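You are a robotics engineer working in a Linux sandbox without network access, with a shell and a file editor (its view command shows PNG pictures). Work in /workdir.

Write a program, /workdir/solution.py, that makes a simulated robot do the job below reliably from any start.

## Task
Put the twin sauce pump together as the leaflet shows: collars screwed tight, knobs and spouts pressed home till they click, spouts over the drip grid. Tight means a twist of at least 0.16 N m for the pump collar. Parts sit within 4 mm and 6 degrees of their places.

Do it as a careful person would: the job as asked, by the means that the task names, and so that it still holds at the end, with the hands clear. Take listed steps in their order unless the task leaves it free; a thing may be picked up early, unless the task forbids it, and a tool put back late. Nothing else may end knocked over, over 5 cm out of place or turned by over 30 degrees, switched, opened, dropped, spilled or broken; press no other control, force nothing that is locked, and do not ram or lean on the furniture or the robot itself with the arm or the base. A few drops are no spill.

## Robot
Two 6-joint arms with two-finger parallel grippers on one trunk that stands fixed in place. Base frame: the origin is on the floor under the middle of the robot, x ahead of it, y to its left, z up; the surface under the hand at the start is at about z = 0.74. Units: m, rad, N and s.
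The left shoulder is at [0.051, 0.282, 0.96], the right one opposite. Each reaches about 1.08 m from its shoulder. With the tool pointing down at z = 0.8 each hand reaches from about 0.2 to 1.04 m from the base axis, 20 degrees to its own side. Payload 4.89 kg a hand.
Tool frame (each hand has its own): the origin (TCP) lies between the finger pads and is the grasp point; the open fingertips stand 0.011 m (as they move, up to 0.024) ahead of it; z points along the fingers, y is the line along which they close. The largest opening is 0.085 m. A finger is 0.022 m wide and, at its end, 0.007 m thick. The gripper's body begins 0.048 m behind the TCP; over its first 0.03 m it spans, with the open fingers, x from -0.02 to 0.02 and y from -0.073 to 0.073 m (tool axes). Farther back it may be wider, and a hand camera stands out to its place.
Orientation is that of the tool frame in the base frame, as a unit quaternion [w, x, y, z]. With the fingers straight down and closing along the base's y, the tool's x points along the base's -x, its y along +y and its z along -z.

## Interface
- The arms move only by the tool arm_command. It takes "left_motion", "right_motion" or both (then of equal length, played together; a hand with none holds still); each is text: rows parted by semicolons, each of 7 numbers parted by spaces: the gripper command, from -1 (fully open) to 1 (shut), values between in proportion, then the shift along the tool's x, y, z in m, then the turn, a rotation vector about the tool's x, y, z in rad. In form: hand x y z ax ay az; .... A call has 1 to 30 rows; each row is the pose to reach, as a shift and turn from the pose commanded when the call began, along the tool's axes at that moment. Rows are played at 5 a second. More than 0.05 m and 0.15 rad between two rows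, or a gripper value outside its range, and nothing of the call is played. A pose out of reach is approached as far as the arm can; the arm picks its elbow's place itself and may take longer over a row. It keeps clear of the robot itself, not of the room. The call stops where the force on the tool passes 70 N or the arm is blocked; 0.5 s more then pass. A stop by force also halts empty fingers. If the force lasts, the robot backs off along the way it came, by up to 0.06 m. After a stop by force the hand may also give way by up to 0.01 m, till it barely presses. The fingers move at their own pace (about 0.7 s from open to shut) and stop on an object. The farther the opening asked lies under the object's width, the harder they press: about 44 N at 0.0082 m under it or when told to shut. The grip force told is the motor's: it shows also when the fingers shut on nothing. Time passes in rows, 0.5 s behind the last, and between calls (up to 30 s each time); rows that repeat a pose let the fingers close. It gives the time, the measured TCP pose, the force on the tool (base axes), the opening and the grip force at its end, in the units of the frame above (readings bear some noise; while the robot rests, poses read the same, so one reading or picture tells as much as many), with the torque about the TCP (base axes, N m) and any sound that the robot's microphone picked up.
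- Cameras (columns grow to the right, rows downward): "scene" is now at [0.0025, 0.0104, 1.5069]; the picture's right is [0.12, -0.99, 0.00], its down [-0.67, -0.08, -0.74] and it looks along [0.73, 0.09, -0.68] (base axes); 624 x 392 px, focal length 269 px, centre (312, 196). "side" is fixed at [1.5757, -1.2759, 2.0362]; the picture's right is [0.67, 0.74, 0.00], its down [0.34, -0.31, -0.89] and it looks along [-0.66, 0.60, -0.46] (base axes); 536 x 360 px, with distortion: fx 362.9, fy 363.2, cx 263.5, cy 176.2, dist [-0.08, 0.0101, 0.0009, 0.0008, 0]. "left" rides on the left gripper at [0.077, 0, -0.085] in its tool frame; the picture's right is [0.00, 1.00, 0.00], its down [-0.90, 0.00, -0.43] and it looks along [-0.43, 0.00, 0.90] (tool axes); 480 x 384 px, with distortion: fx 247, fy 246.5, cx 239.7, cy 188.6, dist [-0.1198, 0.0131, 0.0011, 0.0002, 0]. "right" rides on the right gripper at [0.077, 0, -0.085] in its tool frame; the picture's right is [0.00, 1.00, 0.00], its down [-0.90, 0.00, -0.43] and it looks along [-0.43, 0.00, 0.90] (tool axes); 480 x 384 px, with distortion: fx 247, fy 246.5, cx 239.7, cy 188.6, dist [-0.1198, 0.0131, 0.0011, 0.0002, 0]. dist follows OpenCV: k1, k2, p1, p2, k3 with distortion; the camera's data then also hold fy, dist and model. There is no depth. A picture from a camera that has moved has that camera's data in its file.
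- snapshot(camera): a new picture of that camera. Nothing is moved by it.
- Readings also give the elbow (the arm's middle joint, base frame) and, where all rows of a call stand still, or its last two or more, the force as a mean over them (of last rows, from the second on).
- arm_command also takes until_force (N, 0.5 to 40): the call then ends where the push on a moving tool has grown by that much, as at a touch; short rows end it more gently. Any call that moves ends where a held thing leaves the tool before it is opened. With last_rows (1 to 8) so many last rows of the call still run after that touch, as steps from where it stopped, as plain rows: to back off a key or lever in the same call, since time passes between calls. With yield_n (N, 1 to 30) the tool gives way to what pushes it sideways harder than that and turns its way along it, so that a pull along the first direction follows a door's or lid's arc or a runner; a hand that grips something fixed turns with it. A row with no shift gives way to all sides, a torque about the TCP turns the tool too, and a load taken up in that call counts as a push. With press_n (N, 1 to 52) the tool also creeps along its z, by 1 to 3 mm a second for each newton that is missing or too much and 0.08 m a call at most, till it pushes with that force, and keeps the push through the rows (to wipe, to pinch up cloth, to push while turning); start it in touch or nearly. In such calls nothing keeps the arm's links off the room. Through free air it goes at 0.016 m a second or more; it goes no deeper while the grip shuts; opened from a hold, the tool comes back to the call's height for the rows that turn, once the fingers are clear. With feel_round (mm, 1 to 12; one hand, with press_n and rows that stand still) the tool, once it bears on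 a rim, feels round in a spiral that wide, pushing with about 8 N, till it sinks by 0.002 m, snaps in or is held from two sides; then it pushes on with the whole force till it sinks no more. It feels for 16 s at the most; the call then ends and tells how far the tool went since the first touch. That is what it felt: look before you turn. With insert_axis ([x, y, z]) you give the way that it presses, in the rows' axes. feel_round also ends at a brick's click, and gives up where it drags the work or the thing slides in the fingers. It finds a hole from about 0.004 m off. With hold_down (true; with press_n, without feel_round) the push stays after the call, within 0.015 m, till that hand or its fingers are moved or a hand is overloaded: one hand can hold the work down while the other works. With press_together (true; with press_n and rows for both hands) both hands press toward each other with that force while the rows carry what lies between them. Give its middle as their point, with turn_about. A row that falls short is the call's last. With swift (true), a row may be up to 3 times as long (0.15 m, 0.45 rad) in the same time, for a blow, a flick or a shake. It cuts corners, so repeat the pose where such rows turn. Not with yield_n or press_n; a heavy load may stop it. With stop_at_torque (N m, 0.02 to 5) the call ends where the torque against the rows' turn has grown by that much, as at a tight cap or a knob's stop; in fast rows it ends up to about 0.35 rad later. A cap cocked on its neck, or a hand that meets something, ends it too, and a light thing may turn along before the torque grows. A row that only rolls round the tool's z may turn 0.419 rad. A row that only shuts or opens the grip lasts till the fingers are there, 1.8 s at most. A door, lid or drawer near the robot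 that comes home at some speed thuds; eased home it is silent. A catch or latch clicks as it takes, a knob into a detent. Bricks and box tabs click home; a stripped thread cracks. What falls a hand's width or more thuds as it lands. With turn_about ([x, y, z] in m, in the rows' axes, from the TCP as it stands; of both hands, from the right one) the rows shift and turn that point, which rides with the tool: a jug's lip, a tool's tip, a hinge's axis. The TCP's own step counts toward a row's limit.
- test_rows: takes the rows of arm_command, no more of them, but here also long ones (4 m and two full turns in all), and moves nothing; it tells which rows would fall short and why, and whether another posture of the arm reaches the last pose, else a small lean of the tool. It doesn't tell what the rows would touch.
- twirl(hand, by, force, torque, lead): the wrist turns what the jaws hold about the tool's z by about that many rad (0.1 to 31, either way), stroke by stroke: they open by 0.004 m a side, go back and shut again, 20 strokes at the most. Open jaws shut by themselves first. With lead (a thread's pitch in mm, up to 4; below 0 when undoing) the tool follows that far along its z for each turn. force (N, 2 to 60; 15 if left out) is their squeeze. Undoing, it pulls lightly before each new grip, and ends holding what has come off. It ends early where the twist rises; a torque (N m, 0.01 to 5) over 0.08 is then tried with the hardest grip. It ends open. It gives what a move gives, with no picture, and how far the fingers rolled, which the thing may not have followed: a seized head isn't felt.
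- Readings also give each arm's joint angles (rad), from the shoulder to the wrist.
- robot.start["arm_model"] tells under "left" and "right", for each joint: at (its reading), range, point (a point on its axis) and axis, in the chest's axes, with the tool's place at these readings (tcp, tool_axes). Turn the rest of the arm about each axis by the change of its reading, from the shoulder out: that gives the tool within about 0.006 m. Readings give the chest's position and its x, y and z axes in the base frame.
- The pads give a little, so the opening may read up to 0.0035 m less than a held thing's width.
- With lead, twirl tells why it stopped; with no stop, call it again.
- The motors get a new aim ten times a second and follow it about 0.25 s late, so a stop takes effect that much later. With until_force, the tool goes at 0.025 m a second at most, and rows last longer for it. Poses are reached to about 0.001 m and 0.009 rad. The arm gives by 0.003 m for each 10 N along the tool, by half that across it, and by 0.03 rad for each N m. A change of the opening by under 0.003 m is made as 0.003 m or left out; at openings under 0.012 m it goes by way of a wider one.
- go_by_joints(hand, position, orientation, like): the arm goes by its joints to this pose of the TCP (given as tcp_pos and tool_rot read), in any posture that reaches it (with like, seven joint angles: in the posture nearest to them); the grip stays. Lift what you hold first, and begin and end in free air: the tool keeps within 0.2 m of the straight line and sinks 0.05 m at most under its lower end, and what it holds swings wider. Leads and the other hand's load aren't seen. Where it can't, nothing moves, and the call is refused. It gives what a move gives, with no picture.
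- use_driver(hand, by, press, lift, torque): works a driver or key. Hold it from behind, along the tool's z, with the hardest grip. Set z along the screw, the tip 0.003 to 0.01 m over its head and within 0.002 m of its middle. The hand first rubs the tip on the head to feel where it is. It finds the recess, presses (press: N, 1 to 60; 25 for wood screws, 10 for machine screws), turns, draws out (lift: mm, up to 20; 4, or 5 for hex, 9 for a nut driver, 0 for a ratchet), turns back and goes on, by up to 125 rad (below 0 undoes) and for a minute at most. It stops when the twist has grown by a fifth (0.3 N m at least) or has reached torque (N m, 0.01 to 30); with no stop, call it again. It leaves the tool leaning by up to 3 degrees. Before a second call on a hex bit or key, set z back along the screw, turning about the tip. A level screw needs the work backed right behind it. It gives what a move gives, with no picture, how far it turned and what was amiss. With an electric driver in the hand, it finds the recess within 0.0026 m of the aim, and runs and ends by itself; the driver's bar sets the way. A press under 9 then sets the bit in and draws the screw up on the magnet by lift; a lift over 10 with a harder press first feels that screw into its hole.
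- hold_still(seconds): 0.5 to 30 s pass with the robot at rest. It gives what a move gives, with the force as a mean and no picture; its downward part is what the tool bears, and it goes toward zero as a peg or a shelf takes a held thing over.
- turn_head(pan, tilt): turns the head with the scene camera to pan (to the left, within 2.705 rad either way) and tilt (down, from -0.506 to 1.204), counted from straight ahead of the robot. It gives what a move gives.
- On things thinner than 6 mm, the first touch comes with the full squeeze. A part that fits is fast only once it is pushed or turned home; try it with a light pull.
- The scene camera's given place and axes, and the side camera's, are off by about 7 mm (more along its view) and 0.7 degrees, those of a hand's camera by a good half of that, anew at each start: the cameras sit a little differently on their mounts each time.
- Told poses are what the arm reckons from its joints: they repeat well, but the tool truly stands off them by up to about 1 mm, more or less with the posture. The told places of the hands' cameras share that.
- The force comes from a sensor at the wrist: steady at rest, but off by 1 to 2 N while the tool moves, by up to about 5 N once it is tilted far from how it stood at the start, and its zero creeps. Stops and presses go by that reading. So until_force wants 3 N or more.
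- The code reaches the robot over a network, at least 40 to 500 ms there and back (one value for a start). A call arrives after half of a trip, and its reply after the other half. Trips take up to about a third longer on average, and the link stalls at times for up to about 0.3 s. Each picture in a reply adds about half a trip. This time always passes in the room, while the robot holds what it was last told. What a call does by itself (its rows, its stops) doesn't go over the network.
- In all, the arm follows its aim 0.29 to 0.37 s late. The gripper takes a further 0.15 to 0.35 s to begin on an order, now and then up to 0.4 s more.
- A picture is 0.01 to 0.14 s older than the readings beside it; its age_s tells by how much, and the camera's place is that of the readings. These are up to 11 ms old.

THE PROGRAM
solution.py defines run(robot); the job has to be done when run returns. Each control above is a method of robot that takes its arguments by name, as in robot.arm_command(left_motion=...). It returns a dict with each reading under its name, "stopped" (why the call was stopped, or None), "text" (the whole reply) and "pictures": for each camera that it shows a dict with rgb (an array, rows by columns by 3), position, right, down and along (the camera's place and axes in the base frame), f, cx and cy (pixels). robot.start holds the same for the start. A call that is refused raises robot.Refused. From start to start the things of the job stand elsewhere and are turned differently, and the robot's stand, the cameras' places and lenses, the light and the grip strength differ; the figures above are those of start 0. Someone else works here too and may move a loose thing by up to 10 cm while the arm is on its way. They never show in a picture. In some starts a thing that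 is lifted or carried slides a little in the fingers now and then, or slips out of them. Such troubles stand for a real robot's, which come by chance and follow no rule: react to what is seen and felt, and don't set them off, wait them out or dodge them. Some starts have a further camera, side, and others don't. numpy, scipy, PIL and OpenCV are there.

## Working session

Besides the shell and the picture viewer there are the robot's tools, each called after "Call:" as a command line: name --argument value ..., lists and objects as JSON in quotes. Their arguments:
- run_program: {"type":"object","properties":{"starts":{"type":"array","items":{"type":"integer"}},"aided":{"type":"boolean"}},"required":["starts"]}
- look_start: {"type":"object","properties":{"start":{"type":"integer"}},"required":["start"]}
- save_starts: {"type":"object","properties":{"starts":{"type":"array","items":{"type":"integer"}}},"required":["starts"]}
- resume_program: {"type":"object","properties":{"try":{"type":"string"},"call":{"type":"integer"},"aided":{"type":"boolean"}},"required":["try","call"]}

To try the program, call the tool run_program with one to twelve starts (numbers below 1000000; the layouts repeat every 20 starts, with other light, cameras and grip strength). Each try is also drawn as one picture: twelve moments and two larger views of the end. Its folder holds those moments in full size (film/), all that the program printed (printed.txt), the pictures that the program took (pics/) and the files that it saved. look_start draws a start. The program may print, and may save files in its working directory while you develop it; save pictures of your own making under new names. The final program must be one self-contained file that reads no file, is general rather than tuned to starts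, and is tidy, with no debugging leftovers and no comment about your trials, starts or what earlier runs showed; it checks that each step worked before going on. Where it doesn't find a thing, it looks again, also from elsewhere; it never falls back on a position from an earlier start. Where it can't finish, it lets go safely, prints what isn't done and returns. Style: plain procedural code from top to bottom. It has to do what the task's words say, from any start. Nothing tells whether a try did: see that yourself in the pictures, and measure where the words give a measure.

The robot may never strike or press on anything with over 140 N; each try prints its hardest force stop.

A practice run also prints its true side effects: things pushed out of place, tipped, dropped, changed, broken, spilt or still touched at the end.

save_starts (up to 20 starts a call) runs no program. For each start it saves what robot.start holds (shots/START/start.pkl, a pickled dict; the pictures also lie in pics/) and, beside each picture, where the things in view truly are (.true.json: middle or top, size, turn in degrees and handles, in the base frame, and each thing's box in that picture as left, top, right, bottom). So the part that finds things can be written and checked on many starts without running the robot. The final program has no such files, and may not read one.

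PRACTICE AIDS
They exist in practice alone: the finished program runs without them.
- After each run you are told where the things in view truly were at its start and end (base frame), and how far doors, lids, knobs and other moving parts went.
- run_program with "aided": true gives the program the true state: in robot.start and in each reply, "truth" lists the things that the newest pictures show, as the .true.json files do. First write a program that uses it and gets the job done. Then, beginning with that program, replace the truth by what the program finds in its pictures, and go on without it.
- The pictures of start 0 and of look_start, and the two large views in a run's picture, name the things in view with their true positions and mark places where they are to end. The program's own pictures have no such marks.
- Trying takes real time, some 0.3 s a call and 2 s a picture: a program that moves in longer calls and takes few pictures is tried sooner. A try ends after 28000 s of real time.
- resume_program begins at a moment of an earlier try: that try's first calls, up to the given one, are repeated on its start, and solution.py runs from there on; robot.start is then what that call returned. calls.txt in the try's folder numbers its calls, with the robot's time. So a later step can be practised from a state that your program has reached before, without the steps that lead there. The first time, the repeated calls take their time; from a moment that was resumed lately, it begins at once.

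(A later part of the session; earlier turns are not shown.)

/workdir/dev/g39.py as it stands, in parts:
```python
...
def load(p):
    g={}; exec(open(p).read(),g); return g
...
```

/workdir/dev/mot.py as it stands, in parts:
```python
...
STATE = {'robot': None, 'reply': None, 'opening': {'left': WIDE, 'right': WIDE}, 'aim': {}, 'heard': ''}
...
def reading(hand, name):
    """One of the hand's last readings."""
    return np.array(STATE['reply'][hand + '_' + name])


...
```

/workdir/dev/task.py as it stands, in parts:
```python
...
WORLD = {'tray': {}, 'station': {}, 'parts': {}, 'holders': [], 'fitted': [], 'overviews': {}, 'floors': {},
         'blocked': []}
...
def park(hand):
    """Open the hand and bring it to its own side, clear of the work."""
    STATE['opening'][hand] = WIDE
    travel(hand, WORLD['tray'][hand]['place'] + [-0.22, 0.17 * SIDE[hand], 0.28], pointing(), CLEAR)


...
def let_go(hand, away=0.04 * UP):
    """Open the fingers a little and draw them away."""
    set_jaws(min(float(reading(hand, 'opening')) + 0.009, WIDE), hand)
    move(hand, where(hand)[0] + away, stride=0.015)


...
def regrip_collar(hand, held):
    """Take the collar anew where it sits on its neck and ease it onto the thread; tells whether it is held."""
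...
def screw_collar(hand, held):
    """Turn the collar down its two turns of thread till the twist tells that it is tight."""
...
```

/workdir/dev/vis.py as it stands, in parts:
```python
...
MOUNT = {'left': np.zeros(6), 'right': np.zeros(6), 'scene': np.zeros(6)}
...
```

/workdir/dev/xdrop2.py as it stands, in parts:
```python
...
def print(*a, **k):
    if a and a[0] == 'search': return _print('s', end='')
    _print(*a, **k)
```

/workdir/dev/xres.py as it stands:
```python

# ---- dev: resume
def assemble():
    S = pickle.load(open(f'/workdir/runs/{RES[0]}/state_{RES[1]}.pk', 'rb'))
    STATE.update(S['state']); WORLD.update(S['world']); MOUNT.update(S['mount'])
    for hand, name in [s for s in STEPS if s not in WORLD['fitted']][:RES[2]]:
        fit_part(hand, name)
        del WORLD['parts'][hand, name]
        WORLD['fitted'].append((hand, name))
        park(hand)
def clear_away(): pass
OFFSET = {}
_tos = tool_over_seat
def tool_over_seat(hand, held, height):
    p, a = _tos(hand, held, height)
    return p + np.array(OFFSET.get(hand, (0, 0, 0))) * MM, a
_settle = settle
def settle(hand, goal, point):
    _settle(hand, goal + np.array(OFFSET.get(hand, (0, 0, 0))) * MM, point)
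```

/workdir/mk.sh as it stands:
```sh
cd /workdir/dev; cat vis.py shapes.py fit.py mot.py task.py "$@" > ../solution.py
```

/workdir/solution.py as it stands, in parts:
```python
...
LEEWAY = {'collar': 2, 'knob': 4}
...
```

```bash
cd /workdir; cat dev/mot.py; cat dev/xdev.py
```

```text
# ---------------------------------------------------------------- Moving the hands

# The tool's axes with the fingers down, the widest opening, and the longest stretch that is asked of an arm.
DOWN = np.diag([-1.0, 1.0, -1.0])
WIDE, ARM = 0.085, 0.806
# The robot and its last reply, the opening and the tool axes last asked of each hand, and the sounds heard.
STATE = {'robot': None, 'reply': None, 'opening': {'left': WIDE, 'right': WIDE}, 'aim': {}, 'heard': ''}


def call(control, **arguments):
    """Call one of the robot's controls, and note its readings and what it has heard."""
    reply = STATE['reply'] = getattr(STATE['robot'], control)(**arguments)
    STATE['heard'] += ''.join(line for line in reply['text'].splitlines() if line.startswith('heard'))
    return reply


def look(camera):
    """A new view from this camera."""
    return make_view(STATE['robot'].snapshot(camera=camera)['pictures'][camera], camera, STATE['reply'])


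def reading(hand, name):
    """One of the hand's last readings."""
    return np.array(STATE['reply'][hand + '_' + name])


def where(hand):
    """The TCP's place and the tool's axes as last measured."""
    return tool_pose(STATE['reply'], hand)


def aimed(hand):
    """The tool axes last commanded; the measured ones where a stop or a press has shifted them."""
    measured = where(hand)[1]
    if hand not in STATE['aim'] or Rot.from_matrix(STATE['aim'][hand].T @ measured).magnitude() > 0.012:
        STATE['aim'][hand] = measured
    return STATE['aim'][hand]


def pointing(yaw=0.0, lean=0.0):
    """Tool axes with the fingers down, turned by yaw and leaning their tips away from the camera."""
    return turn(yaw * UP) @ turn([0, -lean, 0]) @ DOWN


def yaw_of(axes):
    """How far the axes' y is turned about the vertical from the base's y."""
    return np.arctan2(-axes[0, 1], axes[1, 1])


def stretch(hand, place, axes):
    """Distance from shoulder to wrist that this tool pose needs; the arm is straight at 0.817 m."""
    start = STATE['robot'].start
    wrist = place - 0.242 * axes[:, 2] - (np.array(start['arm_model'][hand]['point'][0]) + start['chest position'])
    out = np.sqrt(max(wrist[0] ** 2 + wrist[1] ** 2 - 0.127 ** 2, 1e-6))
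    heading = np.arctan2(wrist[1], wrist[0]) + SIDE[hand] * np.arctan2(0.127, out)
    ahead = np.array([np.cos(heading), np.sin(heading), 0])
    link = np.cross(axes[:, 2], np.cross(UP, ahead))
    link /= np.linalg.norm(link)
    return np.hypot(out - 0.1 * link @ ahead, wrist[2] - 0.1 * link[2])


def within_reach(hand, place, axes):
    """The place, or one nearer to the robot where the arm is too short for it."""
    for _ in range(30):
        place = place - [0.01 * (stretch(hand, place, axes) > ARM), 0, 0]
    return place


def play(rows, **options):
    """Play rows of shifts and turns, given per hand in base axes."""
    motions, aims = {}, {}
    for hand, steps in rows.items():
        axes, steps = aimed(hand), np.array(steps, float)
        grip = np.clip(1 - 2 * STATE['opening'][hand] / WIDE, -1, 1)
        local = np.c_[steps[:, :3] @ axes, steps[:, 3:] @ axes]
        motions[hand + '_motion'] = '; '.join(' '.join(f'{value:.5f}' for value in (grip, *row)) for row in local)
        aims[hand] = turn(steps[-1, 3:]) @ axes
    reply = call('arm_command', **motions, **options)
    for hand, axes in aims.items():
        turned = np.any(np.abs(np.array(rows[hand])[:, 3:]) > 0.01)
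        STATE['aim'][hand] = where(hand)[1] if reply['stopped'] and turned else axes
    return reply


def move_hands(goals, stride=0.035, rest=0, **options):
    """Straight moves that start and end softly; goals holds a place and axes (None: as they are) per hand."""
    for _ in range(6):
        ways, count = {}, 1
        for hand, (place, axes) in goals.items():
            way = place - where(hand)[0]
            twist = np.zeros(3) if axes is None else Rot.from_matrix(axes @ aimed(hand).T).as_rotvec()
            ways[hand] = np.r_[way, twist]
            count = int(np.ceil(max(count, np.linalg.norm(way) / stride, np.linalg.norm(twist) / 0.13)))
        paces = np.ones(count) if count < 3 else np.r_[0.35, 0.7, np.ones(count - 2), 0.7, 0.35]
        shares = np.r_[np.cumsum(paces) / paces.sum(), np.ones(rest)]
        reply = play({hand: shares[:30, None] * way for hand, way in ways.items()}, **options)
        if len(shares) <= 30 or reply['stopped']:
            break
    return reply


def move(hand, place, axes=None, **options):
    """A straight move of one hand."""
    return move_hands({hand: (place, axes)}, **options)


def travel(hand, place, axes, height):
    """Go to the pose by way of this height; tells whether nothing stopped the hand."""
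    for corner, facing in ((where(hand)[0], aimed(hand)), (place, axes)):
        corner = within_reach(hand, np.r_[corner[:2], max(height, corner[2])], facing)
        needed = min(np.linalg.norm(corner - where(hand)[0]), np.linalg.norm(corner - place)) > 0.003
        if needed and move(hand, corner, facing)['stopped']:
            return False
    return not move(hand, place, axes)['stopped']


def shift(hand, by, stride=0.01, **options):
    """Shift the commanded pose, whatever pushes on the tool."""
    count = int(np.clip(np.ceil(np.linalg.norm(by) / stride), 1, 30))
    return play({hand: np.arange(1, count + 1)[:, None] / count * np.r_[by, 0, 0, 0]}, **options)


def settle(hand, goal, point):
    """Take out what is left of the arm's error, for a point that rides with the tool."""
    for gain in (1, 0.9, 0.7, 0.6, 0.6):
        here, axes = where(hand)
        miss = goal - here - axes @ point
        if np.linalg.norm(miss * [1, 1, 0.4]) < 0.0003:
            break
        shift(hand, gain * miss)


def set_jaws(opening, *hands):
    """Bring the fingers of these hands to this opening."""
    STATE['opening'].update(dict.fromkeys(hands, opening))
    play({hand: np.zeros((2, 6)) for hand in hands})


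def feel_down(hand, by, stride=0.004):
    """Lower the tool gently; tells whether it has touched something."""
    return bool(shift(hand, -by * UP, stride=stride, until_force=5)['stopped'])


def press(hand, force, **options):
    """Push straight down with this force."""
    axes = aimed(hand)
    lean = {'insert_axis': (-UP @ axes).tolist()} if axes[2, 2] > -0.999 else {}
    play({hand: np.zeros((6, 6))}, press_n=force, **lean, **options)


# ---- dev logging
import pickle, re, time, traceback, os
N = [0]; CALLS = [0]; LOG = open('log.txt', 'w'); TRUTH = [None]
def log(*a): print(*a, file=LOG, flush=True)
def rv(R): return np.round(np.degrees(Rot.from_matrix(R).as_rotvec()), 1)
def mm(p): return np.round(np.asarray(p) / MM, 1)
def slim(): return {k: v for k, v in WORLD.items() if k != 'overviews'}
def look(camera):
    reply = STATE['robot'].snapshot(camera=camera)
    N[0] += 1; CALLS[0] += 1
    pic = dict(reply['pictures'][camera])
    pic['rgb'] = cv2.imencode('.png', pic['rgb'])[1]
    pickle.dump(dict(pic=pic, cam=camera, mount={k: v.copy() for k, v in MOUNT.items()}, truth=reply.get('truth'), world=slim(), r={k: v for k, v in STATE['reply'].items() if k not in ('pictures', 'truth')}), open(f'v{N[0]:03d}.pkl', 'wb'))
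    TRUTH[0] = reply.get('truth')
    log(f'   look v{N[0]:03d}', camera, 'call', CALLS[0])
    return make_view(reply['pictures'][camera], camera, STATE['reply'])
def truth_near(name, place):
    c = [t for t in TRUTH[0] or [] if name in t['name'].split()]
    if not c: return ''
    t = min(c, key=lambda t: np.linalg.norm(np.array(t['centre']) - place))
    return f"| true {t['centre']} yaw {t['yaw']} tilt {t['tilt']} z {t['foot_top_z']}"
_call = call
def call(control, **a):
    r = _call(control, **a); CALLS[0] += 1
    extra = [l for l in r['text'].split('\n') if not re.match(r'(time_s|left|right|chest|head |stopped|stops so)', l)]
    hands = [h for h in SIDE if h + '_motion' in a or a.get('hand') == h]
    opts = {k: v for k, v in a.items() if 'motion' not in k}
    if 'left the tool' in (r['stopped'] or ''): print('SLIP call', CALLS[0], [mm(r[h + '_tcp_pos']) for h in hands], r['stopped'][:30])
    if r['stopped'] or extra or opts:
        for h in hands:
            log('    ', CALLS[0], h, opts, mm(r[h + '_tcp_pos']), 'F', r[h + '_force'], 'o', r[h + '_opening'], 'g', r[h + '_finger_force'], (r['stopped'] or '')[:110], extra or '')
    return r
def wrap(name, after=None, before=None):
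    f = globals()[name]
    def g(*a, **k):
        if before: before(*a, **k)
        out = f(*a, **k)
        if after: after(out, *a, **k)
        return out
    globals()[name] = g
def desc(t): return f"{mm(t['place'])} {rv(t['axes'])} s {t.get('score', 0):.2f} m {t['match']:.2f} n {t['count']}"
wrap('locate', lambda t, views, thing, span, *a: None if QUIET[0] else log('    locate', t.get('name', 'station' if len(t['shape']) > 6 else 'tray'), span, desc(t), truth_near(t.get('name', 'station'), t['place'])))
QUIET = [0]
wrap('calibrate', lambda ok, hand, v: (QUIET.__setitem__(0, 0), log('mount', hand, ok, mm(MOUNT[hand]))), lambda *a: QUIET.__setitem__(0, 1))
def save_state(hand, name):
    log('STEP', hand, name, 'call', CALLS[0], 't', STATE['reply']['time_s'])
    pickle.dump(dict(world=slim(), mount=MOUNT, state={k: STATE[k] for k in ('opening', 'aim', 'heard')}, calls=CALLS[0]), open(f'state_{hand}_{name}.pk', 'wb'))
wrap('fit_part', None, save_state)
wrap('push_station_back', None, lambda hand: save_state('push', 'back'))
wrap('take', lambda held, hand, name: log('  take', None if held is None else f"{mm(held['place'])} o {reading(hand, 'opening')} {rv(aimed(hand) @ DOWN)}"))
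def _ha(hand, held, part):
    p = in_hand(hand, held); d = mm(part['place'] - p['place']); r = rv(part['axes'] @ p['axes'].T)
    log('  hold_as', d, r, f"s {part.get('score', 0):.2f}", truth_near(held['name'], p['place']))
    if held['name'] != 'spout' or abs(d[2]) > 4: print('slide', hand, held['name'], d)
wrap('hold_as', None, _ha)
def tilt(t): return round(np.degrees(np.arccos(np.clip(t['axes'][2, 2], -1, 1))))
wrap('locate_freely', lambda t, views, thing, att, spot: log('    FREE', t['name'], 'spot', mm(spot), len(views), 'mid', mm(t['place'] + t['axes'] @ bounds(t)[0]), 'tilt', tilt(t), f"s {t['score']:.2f} n {t['count']}", truth_near(t['name'], t['place'])))
wrap('changed_spots', lambda s, *a: log('    CHANGED', [mm(p).tolist() for p in s]))
wrap('plan_grip', lambda g, hand, part: log('    plan', mm(g['tips']), 'yaw', round(yaw_of(g['axes']), 2), 'lean', round(g['lean'], 2), 'slant', round(np.arccos(min(1, -g['axes'][2, 2])), 2), 'merit', mm(g['merit'])) if 'fallen' in part else None)
wrap('set_down', None, lambda hand, held: log('  SETDOWN', round(held['grip']['lean'], 2)))
wrap('put_back', None, lambda hand, held: holds(hand, held['grip']) and (log('  PUTBACK'), print('put back', hand, held['name'])))
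wrap('overview', lambda v, hand: log('  overview'))
wrap('foot_height', lambda z, hand, held: log('      foot', mm((in_hand(hand, held)['place'] - WORLD['station'][hand]['place']) @ WORLD['station'][hand]['axes'])) if LAST.get('c') != CALLS[0] and not LAST.update(c=CALLS[0]) else None)
LAST = {}
wrap('seated', lambda ok, hand, name: (log('  SEATED', hand, name, ok), ok or PROBE[0] or print('not seated', hand, name)))
PROBE = [0]
wrap('working_place', lambda p: log('goal', mm(p)))
wrap('search_part', None, lambda hand, name, handled: (log('  SEARCH', hand, name, handled), print('search', hand, name)))
wrap('novelty', lambda n, *a: log('    NOVELTY', round(float(n), 2)))
_run = run
def run(robot):
    try:
        _run(robot)
    except Exception:
        traceback.print_exc(file=LOG); print(traceback.format_exc()[-600:])
    log('END', CALLS[0], STATE['reply']['time_s'])
```

```bash
cd /workdir; cat > dev/xcfg.py <<'E'
RES = ('032_start109', 'left_collar', 2)
OFFSET.update(right=(1.5, 0.8, 0))
LEEWAY['collar'] = 8.5
E
sh mk.sh xdev.py xres.py xcfg.py; python3 -c "import ast;ast.parse(open('solution.py').read())"; ls runs | tail -20; grep -n "STEP left collar" runs/032_start109/log.txt
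```

```text
030_start7
031_start10
031_start11
031_start12
031_start13
031_start8
031_start9
032_start106
032_start107
032_start108
032_start109
032_start110
032_start111
032_start112
032_start113
032_start114
032_start115
032_start116
032_start117
033_start109
243:STEP left collar call 376 t 738.9
```

Call:
resume_program --try "032_start109" --call 376

```text
start 109: the program ran to its end; ended at 980 s after 61 calls; force stops 0; side effects: none; picture: runs/034_start109/film.png
truly, at the start (base frame, m): sauce pump station middle [0.905, 0.051, 0.815], turned -89.0 degrees; pump cylinder middle [0.91, 0.44, 0.788], turned -90.0 degrees; valve ball middle [0.75, 0.355, 0.753], turned -90.0 degrees; pump spring middle [0.83, 0.44, 0.766], turned -90.0 degrees; pump plunger middle [0.91, 0.355, 0.791], turned -90.0 degrees; portion ring middle [0.75, 0.44, 0.751], turned -90.0 degrees; ketchup sign middle [0.75, 0.27, 0.765], turned -90.0 degrees; pump cylinder middle [0.91, -0.17, 0.788], turned -90.0 degrees; valve ball middle [0.75, -0.255, 0.753], turned -90.0 degrees; pump spring middle [0.83, -0.17, 0.766], turned -90.0 degrees; pump plunger middle [0.91, -0.255, 0.791], turned -90.0 degrees; portion ring middle [0.75, -0.17, 0.751], turned -90.0 degrees; mustard sign middle [0.75, -0.34, 0.765], turned -90.0 degrees; drip pan middle [0.685, 0.355, 0.754], turned -90.0 degrees; drip grid middle [0.685, -0.255, 0.76], turned -90.0 degrees; pump collar middle [0.83, 0.355, 0.752], turned -90.0 degrees
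truly, at the end (base frame, m): sauce pump station middle [0.739, 0.05, 0.815], turned -91.0 degrees; pump cylinder middle [0.79, 0.113, 0.848], turned -92.0 degrees; pump plunger middle [0.79, 0.113, 0.9], turned -87.0 degrees; portion ring middle [0.75, 0.44, 0.751], turned -90.0 degrees; ketchup sign middle [0.75, 0.27, 0.765], turned -90.0 degrees; pump cylinder middle [0.789, -0.016, 0.848], turned -91.0 degrees; pump plunger middle [0.789, -0.016, 0.9], turned -97.0 degrees; portion ring middle [0.75, -0.17, 0.751], turned -90.0 degrees; mustard sign middle [0.75, -0.34, 0.765], turned -90.0 degrees; drip pan middle [0.672, 0.05, 0.764], turned -91.0 degrees; drip grid middle [0.673, 0.05, 0.774], turned -90.0 degrees; pump collar middle [0.79, 0.114, 0.888], turned 119.0 degrees; red pump knob middle [0.807, 0.27, 0.756], turned -90.0 degrees; pump spout middle [0.89, 0.27, 0.785], turned -90.0 degrees; pump collar middle [0.789, -0.016, 0.888], turned -80.0 degrees; yellow pump knob middle [0.807, -0.34, 0.756], turned -90.0 degrees
Not fitted: left ring, right ring, left knob, right knob, left sign, right sign, left spout, right spout
```

```bash
cd /workdir; grep -n -A60 "STEP right collar" runs/034_start109/log.txt | cut -c1-230
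```

```text
17:STEP right collar call 30 t 859.3
18-   look v005 right call 33
19-  overview
20-   look v006 right call 36
21-    locate collar 0.008 [ 830.3 -255.3  744. ] [0.  0.  0.2] s 0.58 m 0.58 n 88 
22-     38 right {'until_force': 5} [ 830.4 -255.5  810. ] F [-0.3, -0.6, 1.4] o 0.0744 g 0.0  
23-   look v007 right call 39
24-    locate collar 0.008 [ 830.3 -255.4  744. ] [0.  0.  0.2] s 0.54 m 0.54 n 89 
25-     41 right {'until_force': 5} [ 830.6 -255.5  767.6] F [0.2, -0.5, 1.0] o 0.0744 g 0.1  
26-  take [ 0.4  0.  23.9] o 0.0559 [ 0.  -0.   0.2]
27-   look v008 right call 47
28-    locate station 0.004 [739.8  49.6 740.7] [ 0.   0.  -0.7] s 0.54 m 0.54 n 479 
29-     49 right {'until_force': 5} [791.1 -14.4 982. ] F [-0.3, -0.6, 0.7] o 0.0559 g 45.9  
30-     55 right {'until_force': 5} [790.7 -14.9 958.3] F [-1.1, -1.1, 1.7] o 0.0559 g 46.1 stopped in row 9 (right hand): the force on the tool changed by as much as was asked; the commanded pose now l 
31-      foot [ 51.6 -63.9 193.6]
32-     56 right {'press_n': 8, 'feel_round': 4} [789.5 -16.  909.8] F [-0.2, 0.0, 1.5] o 0.0556 g 46.3 stopped in row 6 (right hand): it sank and bears again, or is held from two sides; the commanded pose is now t ['the right too
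33-      foot [ 50.3 -65.3 145.1]
34-     57 right {'hand': 'right', 'by': 16, 'force': 20, 'torque': 0.25, 'lead': 3} [788.9 -15.7 904.5] F [-0.7, -0.3, 0.6] o 0.0691 g 0.1 the twist at the wrist rose to the torque asked for ['fingers rolled: 12.095', 'strokes: 7
35-END 61 980.1
```

```bash
cd /workdir; for s in 109 114; do grep -A60 "STEP right collar" runs/032_start$s/log.txt | cut -c1-260 | head -40; echo; done
```

```text
STEP right collar call 394 t 729.9
   look v070 right call 397
  overview
   look v071 right call 400
    locate collar 0.008 [ 828.7 -254.7  744. ] [0.  0.  0.3] s 0.58 m 0.58 n 88 
     402 right {'until_force': 5} [ 829.8 -255.2  809.4] F [0.3, -0.7, 0.0] o 0.0739 g 0.1  
   look v072 right call 403
    locate collar 0.008 [ 829.3 -261.   744. ] [0.  0.  0.3] s 0.00 m 0.05 n 89 
  take None
  SEARCH right collar False
   look v073 right call 408
   look v074 right call 412
   look v075 right call 416
   look v076 right call 420
    locate collar 0.15 [ 775.4 -287.8  744.1] [0.  0.  0.3] s 0.35 m 0.53 n 284 
   look v077 right call 424
    locate collar 0.008 [ 775.7 -287.8  744.1] [0.  0.  0.3] s 0.53 m 0.53 n 88 
     426 right {'until_force': 5} [ 776.7 -287.6  810.4] F [-0.3, -0.4, 0.2] o 0.0739 g 0.1  
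   look v078 right call 427
    locate collar 0.008 [ 776.2 -288.2  744.1] [0.  0.  0.3] s 0.47 m 0.47 n 88 
     429 right {'until_force': 5} [ 776.5 -288.4  767.9] F [-0.2, -0.4, -0.3] o 0.0739 g 0.1  
  take [ 0.1  0.  24. ] o 0.0559 [-0.   0.  64.8]
   look v079 right call 435
    locate station 0.004 [737.9  52.  740.3] [0.  0.  1.7] s 0.54 m 0.54 n 477 
     437 right {'until_force': 5} [790.1 -10.8 981.5] F [-0.4, -0.5, -0.5] o 0.0559 g 39.0  
     443 right {'until_force': 5} [790.2 -11.6 915.4] F [-0.2, -0.3, -0.5] o 0.0559 g 39.2 stopped in row 19 (right hand): the force on the tool changed by as much as was asked; the commanded pose now  
      foot [ 50.5 -65.1 151.1]
     444 right {'hand': 'right', 'by': 16, 'force': 20, 'torque': 0.25, 'lead': 3} [784.6  -7.2 925.4] F [0.0, -1.5, -0.6] o 0.0504 g 1.8 the force on the tool passed its limit at 75 N (the readings are from after the stop); the commanded pose is n ['fingers r
     445 right {'hand': 'right', 'by': 16, 'force': 20, 'torque': 0.25, 'lead': 3} [790.3 -11.1 927.2] F [0.1, 0.0, -0.3] o 0.0185 g 0.0  ['fingers rolled: 16.005', 'strokes: 7']
     446 right {'hand': 'right', 'by': 16, 'force': 20, 'torque': 0.25, 'lead': 3} [789.7 -11.1 928. ] F [-0.1, -0.3, -0.1] o 0.0185 g 0.0  ['fingers rolled: 16.005', 'strokes: 7']
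STEP push back call 449 t 974.4
     452 right {'until_force': 5} [605.1  47.8 758.2] F [-0.1, 0.1, 0.3] o 0.0852 g 0.1  
   look v080 right call 458
    locate station 0.15 [871.7  51.7 739.7] [0.  0.  2.7] s 0.48 m 0.48 n 504 
   look v081 right call 460
    locate station 0.008 [871.7  52.  739.5] [0.  0.  2.6] s 0.53 m 0.53 n 501 
END 461 1002.5
```

```bash
cd /workdir; cat > dev/xcfg.py <<'E'
def assemble():
    S = pickle.load(open('/workdir/runs/032_start114/state_right_collar.pk', 'rb'))
    STATE.update(S['state']); WORLD.update(S['world']); MOUNT.update(S['mount'])
    STATE['aim'] = {}; STATE['opening']['right'] = 0.042
    screw_collar('right', {'grip': {'width': 0.056}})
    let_go('right'); park('right')
E
sh mk.sh xdev.py xres.py xcfg.py; grep -A60 "STEP left collar" runs/032_start109/log.txt | cut -c1-260 | head -24
```

```text
STEP left collar call 376 t 738.9
   look v067 left call 379
  overview
   look v068 left call 382
    locate collar 0.008 [830.6 355.2 743.9] [ 0.   0.  -0.1] s 0.51 m 0.51 n 88 
     384 left {'until_force': 5} [830.7 357.2 810. ] F [-0.5, -0.1, -0.2] o 0.0744 g 0.0  
   look v069 left call 385
    locate collar 0.008 [830.4 355.2 743.8] [ 0.   0.  -0.1] s 0.49 m 0.49 n 88 
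     387 left {'until_force': 5} [829.8 356.  767.5] F [-0.4, 0.2, 0.4] o 0.0744 g 0.0  
  take [-0.5 -0.1 23.7] o 0.0559 [-0.  -0.  -0.1]
   look v070 left call 393
    locate station 0.004 [739.6  49.8 740.4] [ 0.   0.  -0.8] s 0.55 m 0.55 n 448 
  hold_as [ 0.   0.  -3.2] [0. 0. 0.] s 0.49 
     395 left {'until_force': 5} [790.2 114.5 985. ] F [-0.7, 0.7, -0.7] o 0.0559 g 45.7  
     401 left {'until_force': 5} [790.3 114.4 916.6] F [-0.5, -0.1, 1.0] o 0.0559 g 45.6 stopped in row 19 (left hand): the force on the tool changed by as much as was asked; the commanded pose now l 
      foot [ 50.3  66.6 149.3]
     402 left {'hand': 'left', 'by': 16, 'force': 20, 'torque': 0.25, 'lead': 3} [791.8 106.8 927.9] F [0.7, 0.6, -0.2] o 0.012 g 45.2 the grip shut on nothing ['fingers rolled: 2.967', 'strokes: 2']
     403 left {'hand': 'left', 'by': 16, 'force': 20, 'torque': 0.25, 'lead': 3} [792.8 107.5 928.9] F [-0.3, -0.5, -0.7] o 0.0184 g 0.1  ['fingers rolled: 16.005', 'strokes: 7']
     404 left {'hand': 'left', 'by': 16, 'force': 20, 'torque': 0.25, 'lead': 3} [793.  107.8 929.7] F [-0.4, 0.1, -0.8] o 0.0184 g 0.0  ['fingers rolled: 16.005', 'strokes: 7']
STEP push back call 407 t 938.3
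     410 right {'until_force': 5} [606.4  51.3 758.5] F [-0.5, -0.3, 0.2] o 0.0852 g 0.1  
   look v071 right call 416
    locate station 0.15 [900.5  51.9 740.3] [ 0.   0.  -0.3] s 0.47 m 0.47 n 504 
   look v072 right call 418
```

Call:
resume_program --try "032_start114" --call 443

```text
start 114: the program ran to its end; ended at 880 s after 5 calls; force stops 0; side effects: none; picture: runs/035_start114/film.png
truly, at the start (base frame, m): sauce pump station middle [0.878, 0.048, 0.815], turned -82.0 degrees; pump cylinder middle [0.91, 0.44, 0.788], turned -90.0 degrees; valve ball middle [0.75, 0.355, 0.753], turned -90.0 degrees; pump spring middle [0.83, 0.44, 0.766], turned -90.0 degrees; pump plunger middle [0.91, 0.355, 0.791], turned -90.0 degrees; portion ring middle [0.75, 0.44, 0.751], turned -90.0 degrees; ketchup sign middle [0.75, 0.27, 0.765], turned -90.0 degrees; pump cylinder middle [0.91, -0.17, 0.788], turned -90.0 degrees; valve ball middle [0.75, -0.255, 0.753], turned -90.0 degrees; pump spring middle [0.83, -0.17, 0.766], turned -90.0 degrees; pump plunger middle [0.91, -0.255, 0.791], turned -90.0 degrees; portion ring middle [0.75, -0.17, 0.751], turned -90.0 degrees; mustard sign middle [0.75, -0.34, 0.765], turned -90.0 degrees; drip pan middle [0.685, 0.355, 0.754], turned -90.0 degrees; drip grid middle [0.685, -0.255, 0.76], turned -90.0 degrees; pump collar middle [0.83, 0.355, 0.752], turned -90.0 degrees
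truly, at the end (base frame, m): sauce pump station middle [0.738, 0.052, 0.815], turned -88.0 degrees; pump cylinder middle [0.786, 0.119, 0.848], turned -88.0 degrees; valve ball middle [0.786, 0.119, 0.816], turned -19.0 degrees; pump spring middle [0.785, 0.119, 0.83], turned -86.0 degrees; pump plunger middle [0.786, 0.118, 0.9], turned -88.0 degrees; portion ring middle [0.75, 0.44, 0.751], turned -90.0 degrees; ketchup sign middle [0.75, 0.27, 0.765], turned -90.0 degrees; pump cylinder middle [0.79, -0.012, 0.848], turned -88.0 degrees; valve ball middle [0.79, -0.012, 0.816], turned -78.0 degrees; pump spring middle [0.791, -0.011, 0.83], turned -89.0 degrees; pump plunger middle [0.791, -0.012, 0.9], turned -89.0 degrees; portion ring middle [0.75, -0.17, 0.751], turned -90.0 degrees; mustard sign middle [0.75, -0.34, 0.765], turned -90.0 degrees; drip pan middle [0.671, 0.049, 0.764], turned -88.0 degrees; drip grid middle [0.671, 0.05, 0.774], turned -88.0 degrees; pump collar middle [0.787, 0.118, 0.888], turned -80.0 degrees
Not fitted: right collar, left ring, right ring, left knob, right knob, left sign, right sign, left spout, right spout
```

```bash
cd /workdir; cat runs/035_start114/log.txt | cut -c1-400
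```

```text
     1 right {'hand': 'right', 'by': 16, 'force': 20, 'torque': 0.25, 'lead': 3} [789.1 -10.6 909.4] F [-0.5, -0.2, -0.5] o 0.0691 g 0.1 the twist at the wrist rose to the torque asked for ['fingers rolled: 13.91', 'strokes: 7']
END 5 879.9
```

View /workdir/runs/035_start114/film.png

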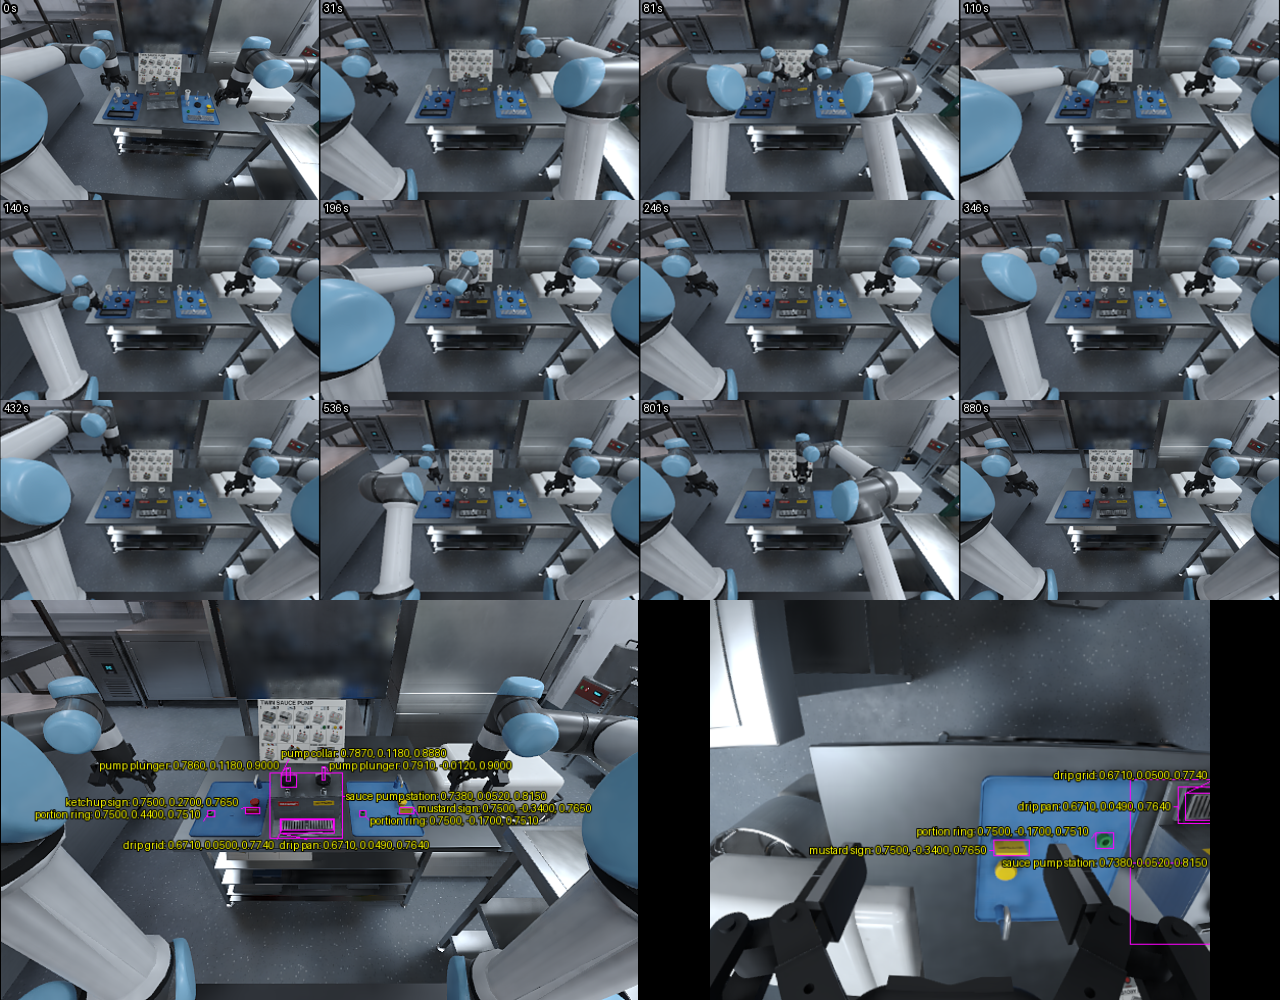

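```bash
cd /workdir; cat > dev/xcfg.py <<'E'
def assemble():
    hand, run = ('right', '032_start114') if STATE['reply']['right_tcp_pos'][1] > -0.1 else ('left', '032_start109')
    S = pickle.load(open(f'/workdir/runs/{run}/state_{hand}_collar.pk', 'rb'))
    STATE.update(S['state']); WORLD.update(S['world']); MOUNT.update(S['mount'])
    STATE['aim'] = {}; STATE['opening'][hand] = float(reading(hand, 'opening'))
    held = {'grip': {'width': 0.056}}
    print(regrip_collar(hand, held))
    screw_collar(hand, held)
    let_go(hand); park(hand)
E
sh mk.sh xdev.py xres.py xcfg.py
```

```text
(no output)
```

Call:
resume_program --try "032_start114" --call 444

```text
start 114: the program ran to its end; ended at 928 s after 11 calls; force stops 1, the hardest at 75 N; side effects: none; picture: runs/036_start114/film.png
truly, at the start (base frame, m): sauce pump station middle [0.878, 0.048, 0.815], turned -82.0 degrees; pump cylinder middle [0.91, 0.44, 0.788], turned -90.0 degrees; valve ball middle [0.75, 0.355, 0.753], turned -90.0 degrees; pump spring middle [0.83, 0.44, 0.766], turned -90.0 degrees; pump plunger middle [0.91, 0.355, 0.791], turned -90.0 degrees; portion ring middle [0.75, 0.44, 0.751], turned -90.0 degrees; ketchup sign middle [0.75, 0.27, 0.765], turned -90.0 degrees; pump cylinder middle [0.91, -0.17, 0.788], turned -90.0 degrees; valve ball middle [0.75, -0.255, 0.753], turned -90.0 degrees; pump spring middle [0.83, -0.17, 0.766], turned -90.0 degrees; pump plunger middle [0.91, -0.255, 0.791], turned -90.0 degrees; portion ring middle [0.75, -0.17, 0.751], turned -90.0 degrees; mustard sign middle [0.75, -0.34, 0.765], turned -90.0 degrees; drip pan middle [0.685, 0.355, 0.754], turned -90.0 degrees; drip grid middle [0.685, -0.255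, 0.76], turned -90.0 degrees; pump collar middle [0.83, 0.355, 0.752], turned -90.0 degrees
truly, at the end (base frame, m): sauce pump station middle [0.739, 0.052, 0.815], turned -89.0 degrees; pump plunger middle [0.787, 0.119, 0.9], turned -90.0 degrees; portion ring middle [0.75, 0.44, 0.751], turned -90.0 degrees; ketchup sign middle [0.75, 0.27, 0.765], turned -90.0 degrees; pump cylinder middle [0.79, -0.011, 0.848], turned -3.0 degrees; pump plunger middle [0.79, -0.011, 0.9], turned -139.0 degrees; portion ring middle [0.75, -0.17, 0.751], turned -90.0 degrees; mustard sign middle [0.75, -0.34, 0.765], turned -90.0 degrees; drip pan middle [0.672, 0.051, 0.764], turned -89.0 degrees; drip grid middle [0.673, 0.049, 0.774], turned -88.0 degrees; pump collar middle [0.787, 0.118, 0.888], turned -80.0 degrees; red pump knob middle [0.807, 0.27, 0.756], turned -90.0 degrees; pump spout middle [0.89, 0.27, 0.785], turned -90.0 degrees; pump collar middle [0.79, -0.012, 0.888], turned 74.0 degrees; yellow pump knob middle [0.807, -0.34, 0.756], turned -90.0 degrees; pump spout middle [0.889, -0.34, 0.785], turned -90.0 degrees
True
Not fitted: right collar, left ring, right ring, left knob, right knob, left sign, right sign, left spout, right spout
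```

Call:
resume_program --try "032_start109" --call 402

```text
start 109: the program ran to its end; ended at 967 s after 29 calls; force stops 0; side effects: pump collar is still touched; picture: runs/037_start109/film.png
truly, at the start (base frame, m): sauce pump station middle [0.905, 0.051, 0.815], turned -89.0 degrees; pump cylinder middle [0.91, 0.44, 0.788], turned -90.0 degrees; valve ball middle [0.75, 0.355, 0.753], turned -90.0 degrees; pump spring middle [0.83, 0.44, 0.766], turned -90.0 degrees; pump plunger middle [0.91, 0.355, 0.791], turned -90.0 degrees; portion ring middle [0.75, 0.44, 0.751], turned -90.0 degrees; ketchup sign middle [0.75, 0.27, 0.765], turned -90.0 degrees; pump cylinder middle [0.91, -0.17, 0.788], turned -90.0 degrees; valve ball middle [0.75, -0.255, 0.753], turned -90.0 degrees; pump spring middle [0.83, -0.17, 0.766], turned -90.0 degrees; pump plunger middle [0.91, -0.255, 0.791], turned -90.0 degrees; portion ring middle [0.75, -0.17, 0.751], turned -90.0 degrees; mustard sign middle [0.75, -0.34, 0.765], turned -90.0 degrees; drip pan middle [0.685, 0.355, 0.754], turned -90.0 degrees; drip grid middle [0.685, -0.255, 0.76], turned -90.0 degrees; pump collar middle [0.83, 0.355, 0.752], turned -90.0 degrees
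truly, at the end (base frame, m): sauce pump station middle [0.739, 0.05, 0.815], turned -91.0 degrees; pump cylinder middle [0.789, 0.115, 0.848], turned -94.0 degrees; pump plunger middle [0.79, 0.115, 0.9], turned -97.0 degrees; portion ring middle [0.75, 0.44, 0.751], turned -90.0 degrees; ketchup sign middle [0.75, 0.27, 0.765], turned -90.0 degrees; pump cylinder middle [0.788, -0.016, 0.848], turned -91.0 degrees; pump plunger middle [0.789, -0.016, 0.9], turned -97.0 degrees; portion ring middle [0.75, -0.17, 0.751], turned -90.0 degrees; mustard sign middle [0.75, -0.34, 0.765], turned -90.0 degrees; drip pan middle [0.672, 0.05, 0.764], turned -91.0 degrees; drip grid middle [0.671, 0.05, 0.774], turned -90.0 degrees; pump collar middle [0.79, 0.114, 0.888], turned 100.0 degrees; red pump knob middle [0.807, 0.27, 0.756], turned -90.0 degrees; pump spout middle [0.89, 0.27, 0.785], turned -90.0 degrees; pump collar middle [0.83, -0.255, 0.752], turned -90.0 degrees; yellow pump knob middle [0.807, -0.34, 0.756], turned -90.0 degrees
True
Stopped: the left collar does not get tight.
Not fitted: left collar, right collar, left ring, right ring, left knob, right knob, left sign, right sign, left spout, right spout
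```

```bash
cd /workdir; cat runs/036_start114/log.txt | cut -c1-330; echo; cat runs/037_start109/log.txt | cut -c1-330
```

```text
     4 right {'until_force': 5} [788.9 -11.6 910.9] F [0.0, -0.4, -0.2] o 0.0852 g 0.1  
     6 right {'press_n': 8, 'feel_round': 3} [788.8 -11.4 911.1] F [0.1, 0.3, 0.1] o 0.0559 g 38.8 stopped in row 6 (right hand): it sank and bears again, or is held from two sides; the commanded pose is now t ['the right tool went since the first touch: [-0.0001, 0.0, 0.0]']
     7 right {'hand': 'right', 'by': 16, 'force': 20, 'torque': 0.25, 'lead': 3} [789.7 -11.3 906. ] F [-0.3, 0.3, -0.2] o 0.0696 g 0.1 the twist at the wrist rose to the torque asked for ['fingers rolled: 12.113', 'strokes: 7']
END 11 928.1

     3 left {'until_force': 5} [790.5 114.1 910.9] F [-0.6, 0.5, 0.0] o 0.0848 g 0.0  
     5 left {'press_n': 8, 'feel_round': 3} [790.2 113.9 911.2] F [0.7, -0.5, 1.7] o 0.0548 g 46.1 stopped in row 6 (left hand): it sank and bears again, or is held from two sides; the commanded pose is now th ['the left tool went since the first touch: [-0.0003, 0.0001, 0.0]']
     6 left {'hand': 'left', 'by': 16, 'force': 20, 'torque': 0.25, 'lead': 3} [790.1 113.7 911.3] F [-0.4, 0.0, -0.1] o 0.0688 g 0.0 the twist at the wrist rose to the torque asked for ['fingers rolled: 0.0', 'strokes: 2']
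     9 left {'until_force': 5} [790.7 113.7 910.5] F [-0.3, -0.1, 0.0] o 0.0848 g 0.1  
     11 left {'press_n': 8, 'feel_round': 3} [790.5 114.  910.7] F [1.2, 0.0, 1.6] o 0.0552 g 45.7 stopped in row 6 (left hand): it sank and bears again, or is held from two sides; the commanded pose is now th ['the left tool went since the first touch: [-0.0002, 0.0, 0.0]']
     12 left {'hand': 'left', 'by': 16, 'force': 20, 'torque': 0.25, 'lead': 3} [790.5 113.8 910.9] F [-0.4, 0.0, -0.6] o 0.0691 g 0.0 the twist at the wrist rose to the torque asked for ['fingers rolled: 0.0', 'strokes: 2']
     15 left {'until_force': 5} [790.1 114.3 911. ] F [-0.3, 0.3, 0.1] o 0.0852 g 0.1  
     17 left {'press_n': 8, 'feel_round': 3} [790.  114.1 911.2] F [0.4, -0.5, 0.7] o 0.0552 g 45.5 stopped in row 6 (left hand): it sank and bears again, or is held from two sides; the commanded pose is now th ['the left tool went since the first touch: [-0.0001, 0.0, 0.0]']
     18 left {'hand': 'left', 'by': 16, 'force': 20, 'torque': 0.25, 'lead': 3} [790.1 114.  911.4] F [-1.0, 0.0, -0.6] o 0.0691 g 0.1 the twist at the wrist rose to the torque asked for ['fingers rolled: 0.0', 'strokes: 2']
     21 left {'until_force': 5} [790.3 114.7 911.4] F [-1.0, 0.2, -0.6] o 0.0852 g 0.0  
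     23 left {'press_n': 8, 'feel_round': 3} [789.6 113.9 911.8] F [0.8, -0.5, 0.6] o 0.0552 g 45.6 stopped in row 6 (left hand): it sank and bears again, or is held from two sides; the commanded pose is now th ['the left tool went since the first touch: [-0.0005, 0.0, 0.0]']
     24 left {'hand': 'left', 'by': 16, 'force': 20, 'torque': 0.25, 'lead': 3} [789.7 113.8 912. ] F [-1.0, -0.3, -0.4] o 0.0691 g 0.2 the twist at the wrist rose to the torque asked for ['fingers rolled: 0.0', 'strokes: 2']
     27 left {'until_force': 5} [789.6 114.4 910.9] F [-1.0, -0.2, 0.3] o 0.0852 g 0.1  
     29 left {'press_n': 8, 'feel_round': 3} [790.  114.1 911.6] F [0.1, -1.5, 1.2] o 0.0552 g 45.4 stopped in row 6 (left hand): it sank and bears again, or is held from two sides; the commanded pose is now th ['the left tool went since the first touch: [-0.0002, 0.0, 0.0]']
END 29 966.8
```

```bash
cd /workdir; ls runs/037_start109 | head -20; sed -n '398,408p' runs/037_start109/calls.txt | cut -c1-220; echo; sed -n '398,406p' runs/032_start109/calls.txt | cut -c1-220
```

```text
calls.txt
film
film.png
log.txt
printed.txt
solution.py
398 777.4 s arm_command
399 778.5 s arm_command
400 779.6 s arm_command
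401 784.5 s arm_command
402 851.6 s twirl
403 853.5 s arm_command
404 857.7 s arm_command
405 860.2 s arm_command
406 862.1 s arm_command
407 866.8 s arm_command
408 879.8 s twirl

398 777.4 s arm_command
399 778.5 s arm_command
400 779.6 s arm_command
401 784.3 s arm_command
402 806.7 s twirl
403 868.7 s twirl
404 931.1 s twirl
405 933.0 s arm_command
406 937.2 s arm_command
```

```bash
cd /workdir; for s in 106 107 108 109 110 111 112 113 114 115 116 117; do echo "== $s"; grep "locate spring" runs/032_start$s/log.txt | awk '{printf "%s | ", substr($0, 19, 200)}' | sed 's/\[ *-*0\. *-*0\. *-*[0-9.]* *\]//g; s/ m [0-9.]* n [0-9]*//g; s/  */ /g' | cut -c1-330; echo; done
```

```text
== 106
0.15 [830. 439.7 743.9] s 0.36 | 0.15 [ 836. -181.4 743.9] s 0.25 | 0.008 [830.4 440.1 743.9] s 0.30 | 0.008 [830.1 440.1 743.9] s 0.28 | 0.008 [ 835.9 -180.4 743.9] s 0.21 | 0.008 [ 836. -180.8 743.9] s 0.22 | 

== 107
0.15 [835.4 445.6 744. ] s 0.29 | 0.15 [ 832.6 -172.7 744. ] s 0.22 | 0.008 [834. 445.8 744. ] s 0.26 | 0.008 [837.7 444.5 744. ] s 0.25 | 0.008 [ 831.7 -172.8 744. ] s 0.25 | 0.008 [ 832. -172.7 744. ] s 0.25 | 

== 108
0.15 [828.8 440.7 744. ] s 0.36 | 0.15 [ 831.4 -169.1 744. ] s 0.24 | 0.008 [831.2 440.2 743.9] s 0.28 | 0.008 [828.2 440.9 743.9] s 0.26 | 0.008 [ 831.1 -169.6 744. ] s 0.25 | 0.008 [ 831.5 -169.7 744. ] s 0.23 | 

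== 109
0.15 [829.7 440.4 743.9] s 0.32 | 0.15 [ 831.7 -169.6 744. ] s 0.28 | 0.008 [829.6 441. 743.9] s 0.27 | 0.008 [829.6 441.1 743.9] s 0.26 | 0.008 [ 831.6 -169.4 744. ] s 0.27 | 0.008 [ 831.4 -169.6 743.9] s 0.25 | 

== 110
0.15 [829.8 439.7 743.9] s 0.32 | 0.15 [ 831.6 -169.8 744. ] s 0.26 | 0.008 [830.5 440. 743.9] s 0.29 | 0.008 [829.7 440.2 743.9] s 0.28 | 0.008 [ 829.4 -169. 744. ] s 0.23 | 0.008 [ 829. -168.9 744. ] s 0.22 | 

== 111
0.15 [829.8 439.4 743.8] s 0.31 | 0.15 [ 836.9 -169.2 744. ] s 0.27 | 0.008 [830. 439.8 743.8] s 0.32 | 0.008 [829.8 439.8 743.8] s 0.27 | 0.008 [ 836.1 -168.9 744. ] s 0.21 | 0.008 [ 840.2 -170.1 744. ] s 0.25 | 

== 112
0.15 [830. 440.3 743.9] s 0.33 | 0.15 [ 827.8 -171.2 744. ] s 0.28 | 0.008 [830.4 441.1 743.9] s 0.27 | 0.008 [829.6 441. 743.9] s 0.26 | 0.008 [ 827.3 -170.8 744. ] s 0.25 | 0.008 [ 827.4 -170.9 744. ] s 0.22 | 

== 113
0.15 [832.1 439.9 744. ] s 0.26 | 0.15 [ 837.4 -180.4 743.9] s 0.31 | 0.008 [829.5 440.3 744. ] s 0.28 | 0.008 [829.5 440.4 744. ] s 0.24 | 0.008 [ 837. -179.8 743.9] s 0.27 | 0.008 [ 837.5 -180.2 743.9] s 0.24 | 

== 114
0.15 [830.4 440.3 743.9] s 0.32 | 0.15 [ 829.2 -168.8 744.1] s 0.23 | 0.008 [829.6 440.5 743.9] s 0.28 | 0.008 [829.8 440.5 743.9] s 0.25 | 0.008 [ 829.5 -169. 744.1] s 0.24 | 0.008 [ 829.8 -169. 744.1] s 0.23 | 

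== 115
0.15 [830. 442. 743.9] s 0.35 | 0.15 [ 831.1 -169.2 743.9] s 0.29 | 0.008 [828.6 442.1 743.9] s 0.29 | 0.008 [830.7 441.2 743.8] s 0.31 | 0.008 [ 830.7 -169.6 743.9] s 0.24 | 0.008 [ 830.5 -169.4 743.9] s 0.24 | 

== 116
0.15 [829.2 440.6 743.9] s 0.33 | 0.15 [ 831.5 -168.9 743.9] s 0.28 | 0.008 [827.4 440.6 743.9] s 0.33 | 0.008 [827.3 440.9 743.9] s 0.29 | 0.008 [ 830.5 -168.1 743.9] s 0.25 | 0.008 [ 822.6 -161.1 743.9] s 0.00 | 0.15 [ 920.7 -154.5 744. ] s 0.31 | 0.008 [ 922.4 -154.5 741.6] s 0.40 | 0.008 [ 923.2 -154.7 741.6] s 0.42 | 

== 117
0.15 [830. 440.2 744. ] s 0.33 | 0.15 [ 821.3 -175.3 743.9] s 0.35 | 0.008 [830. 440.5 744. ] s 0.27 | 0.008 [828.3 432.1 744. ] s 0.00 | 0.15 [882.5 405.9 744. ] s 0.27 | 0.008 [890.7 402.5 741.6] [-5.3 -9.3 0. ] s 0.41 | 0.008 [890.6 402.6 741.6] [-5.3 -9.3 0. ] s 0.36 | 0.008 [ 822.3 -175.2 743.9] s 0.30 | 0.008 [ 822.5 -175.
```

```bash
cd /workdir; sh mk.sh; python3 dev/chk.py solution.py; awk 'length>120' solution.py; cp solution.py bak/sol_w9_a.py; sh mk.sh xdev.py; python3 -c "import ast;ast.parse(open('solution.py').read())"; df -h /workdir | tail -1; du -sh runs
```

```text
unused top: ['run']
dups: ['WAISTS']
no doc: []
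/dev/vda        252G  8.7G   73G  11% /
7.2G	runs
```

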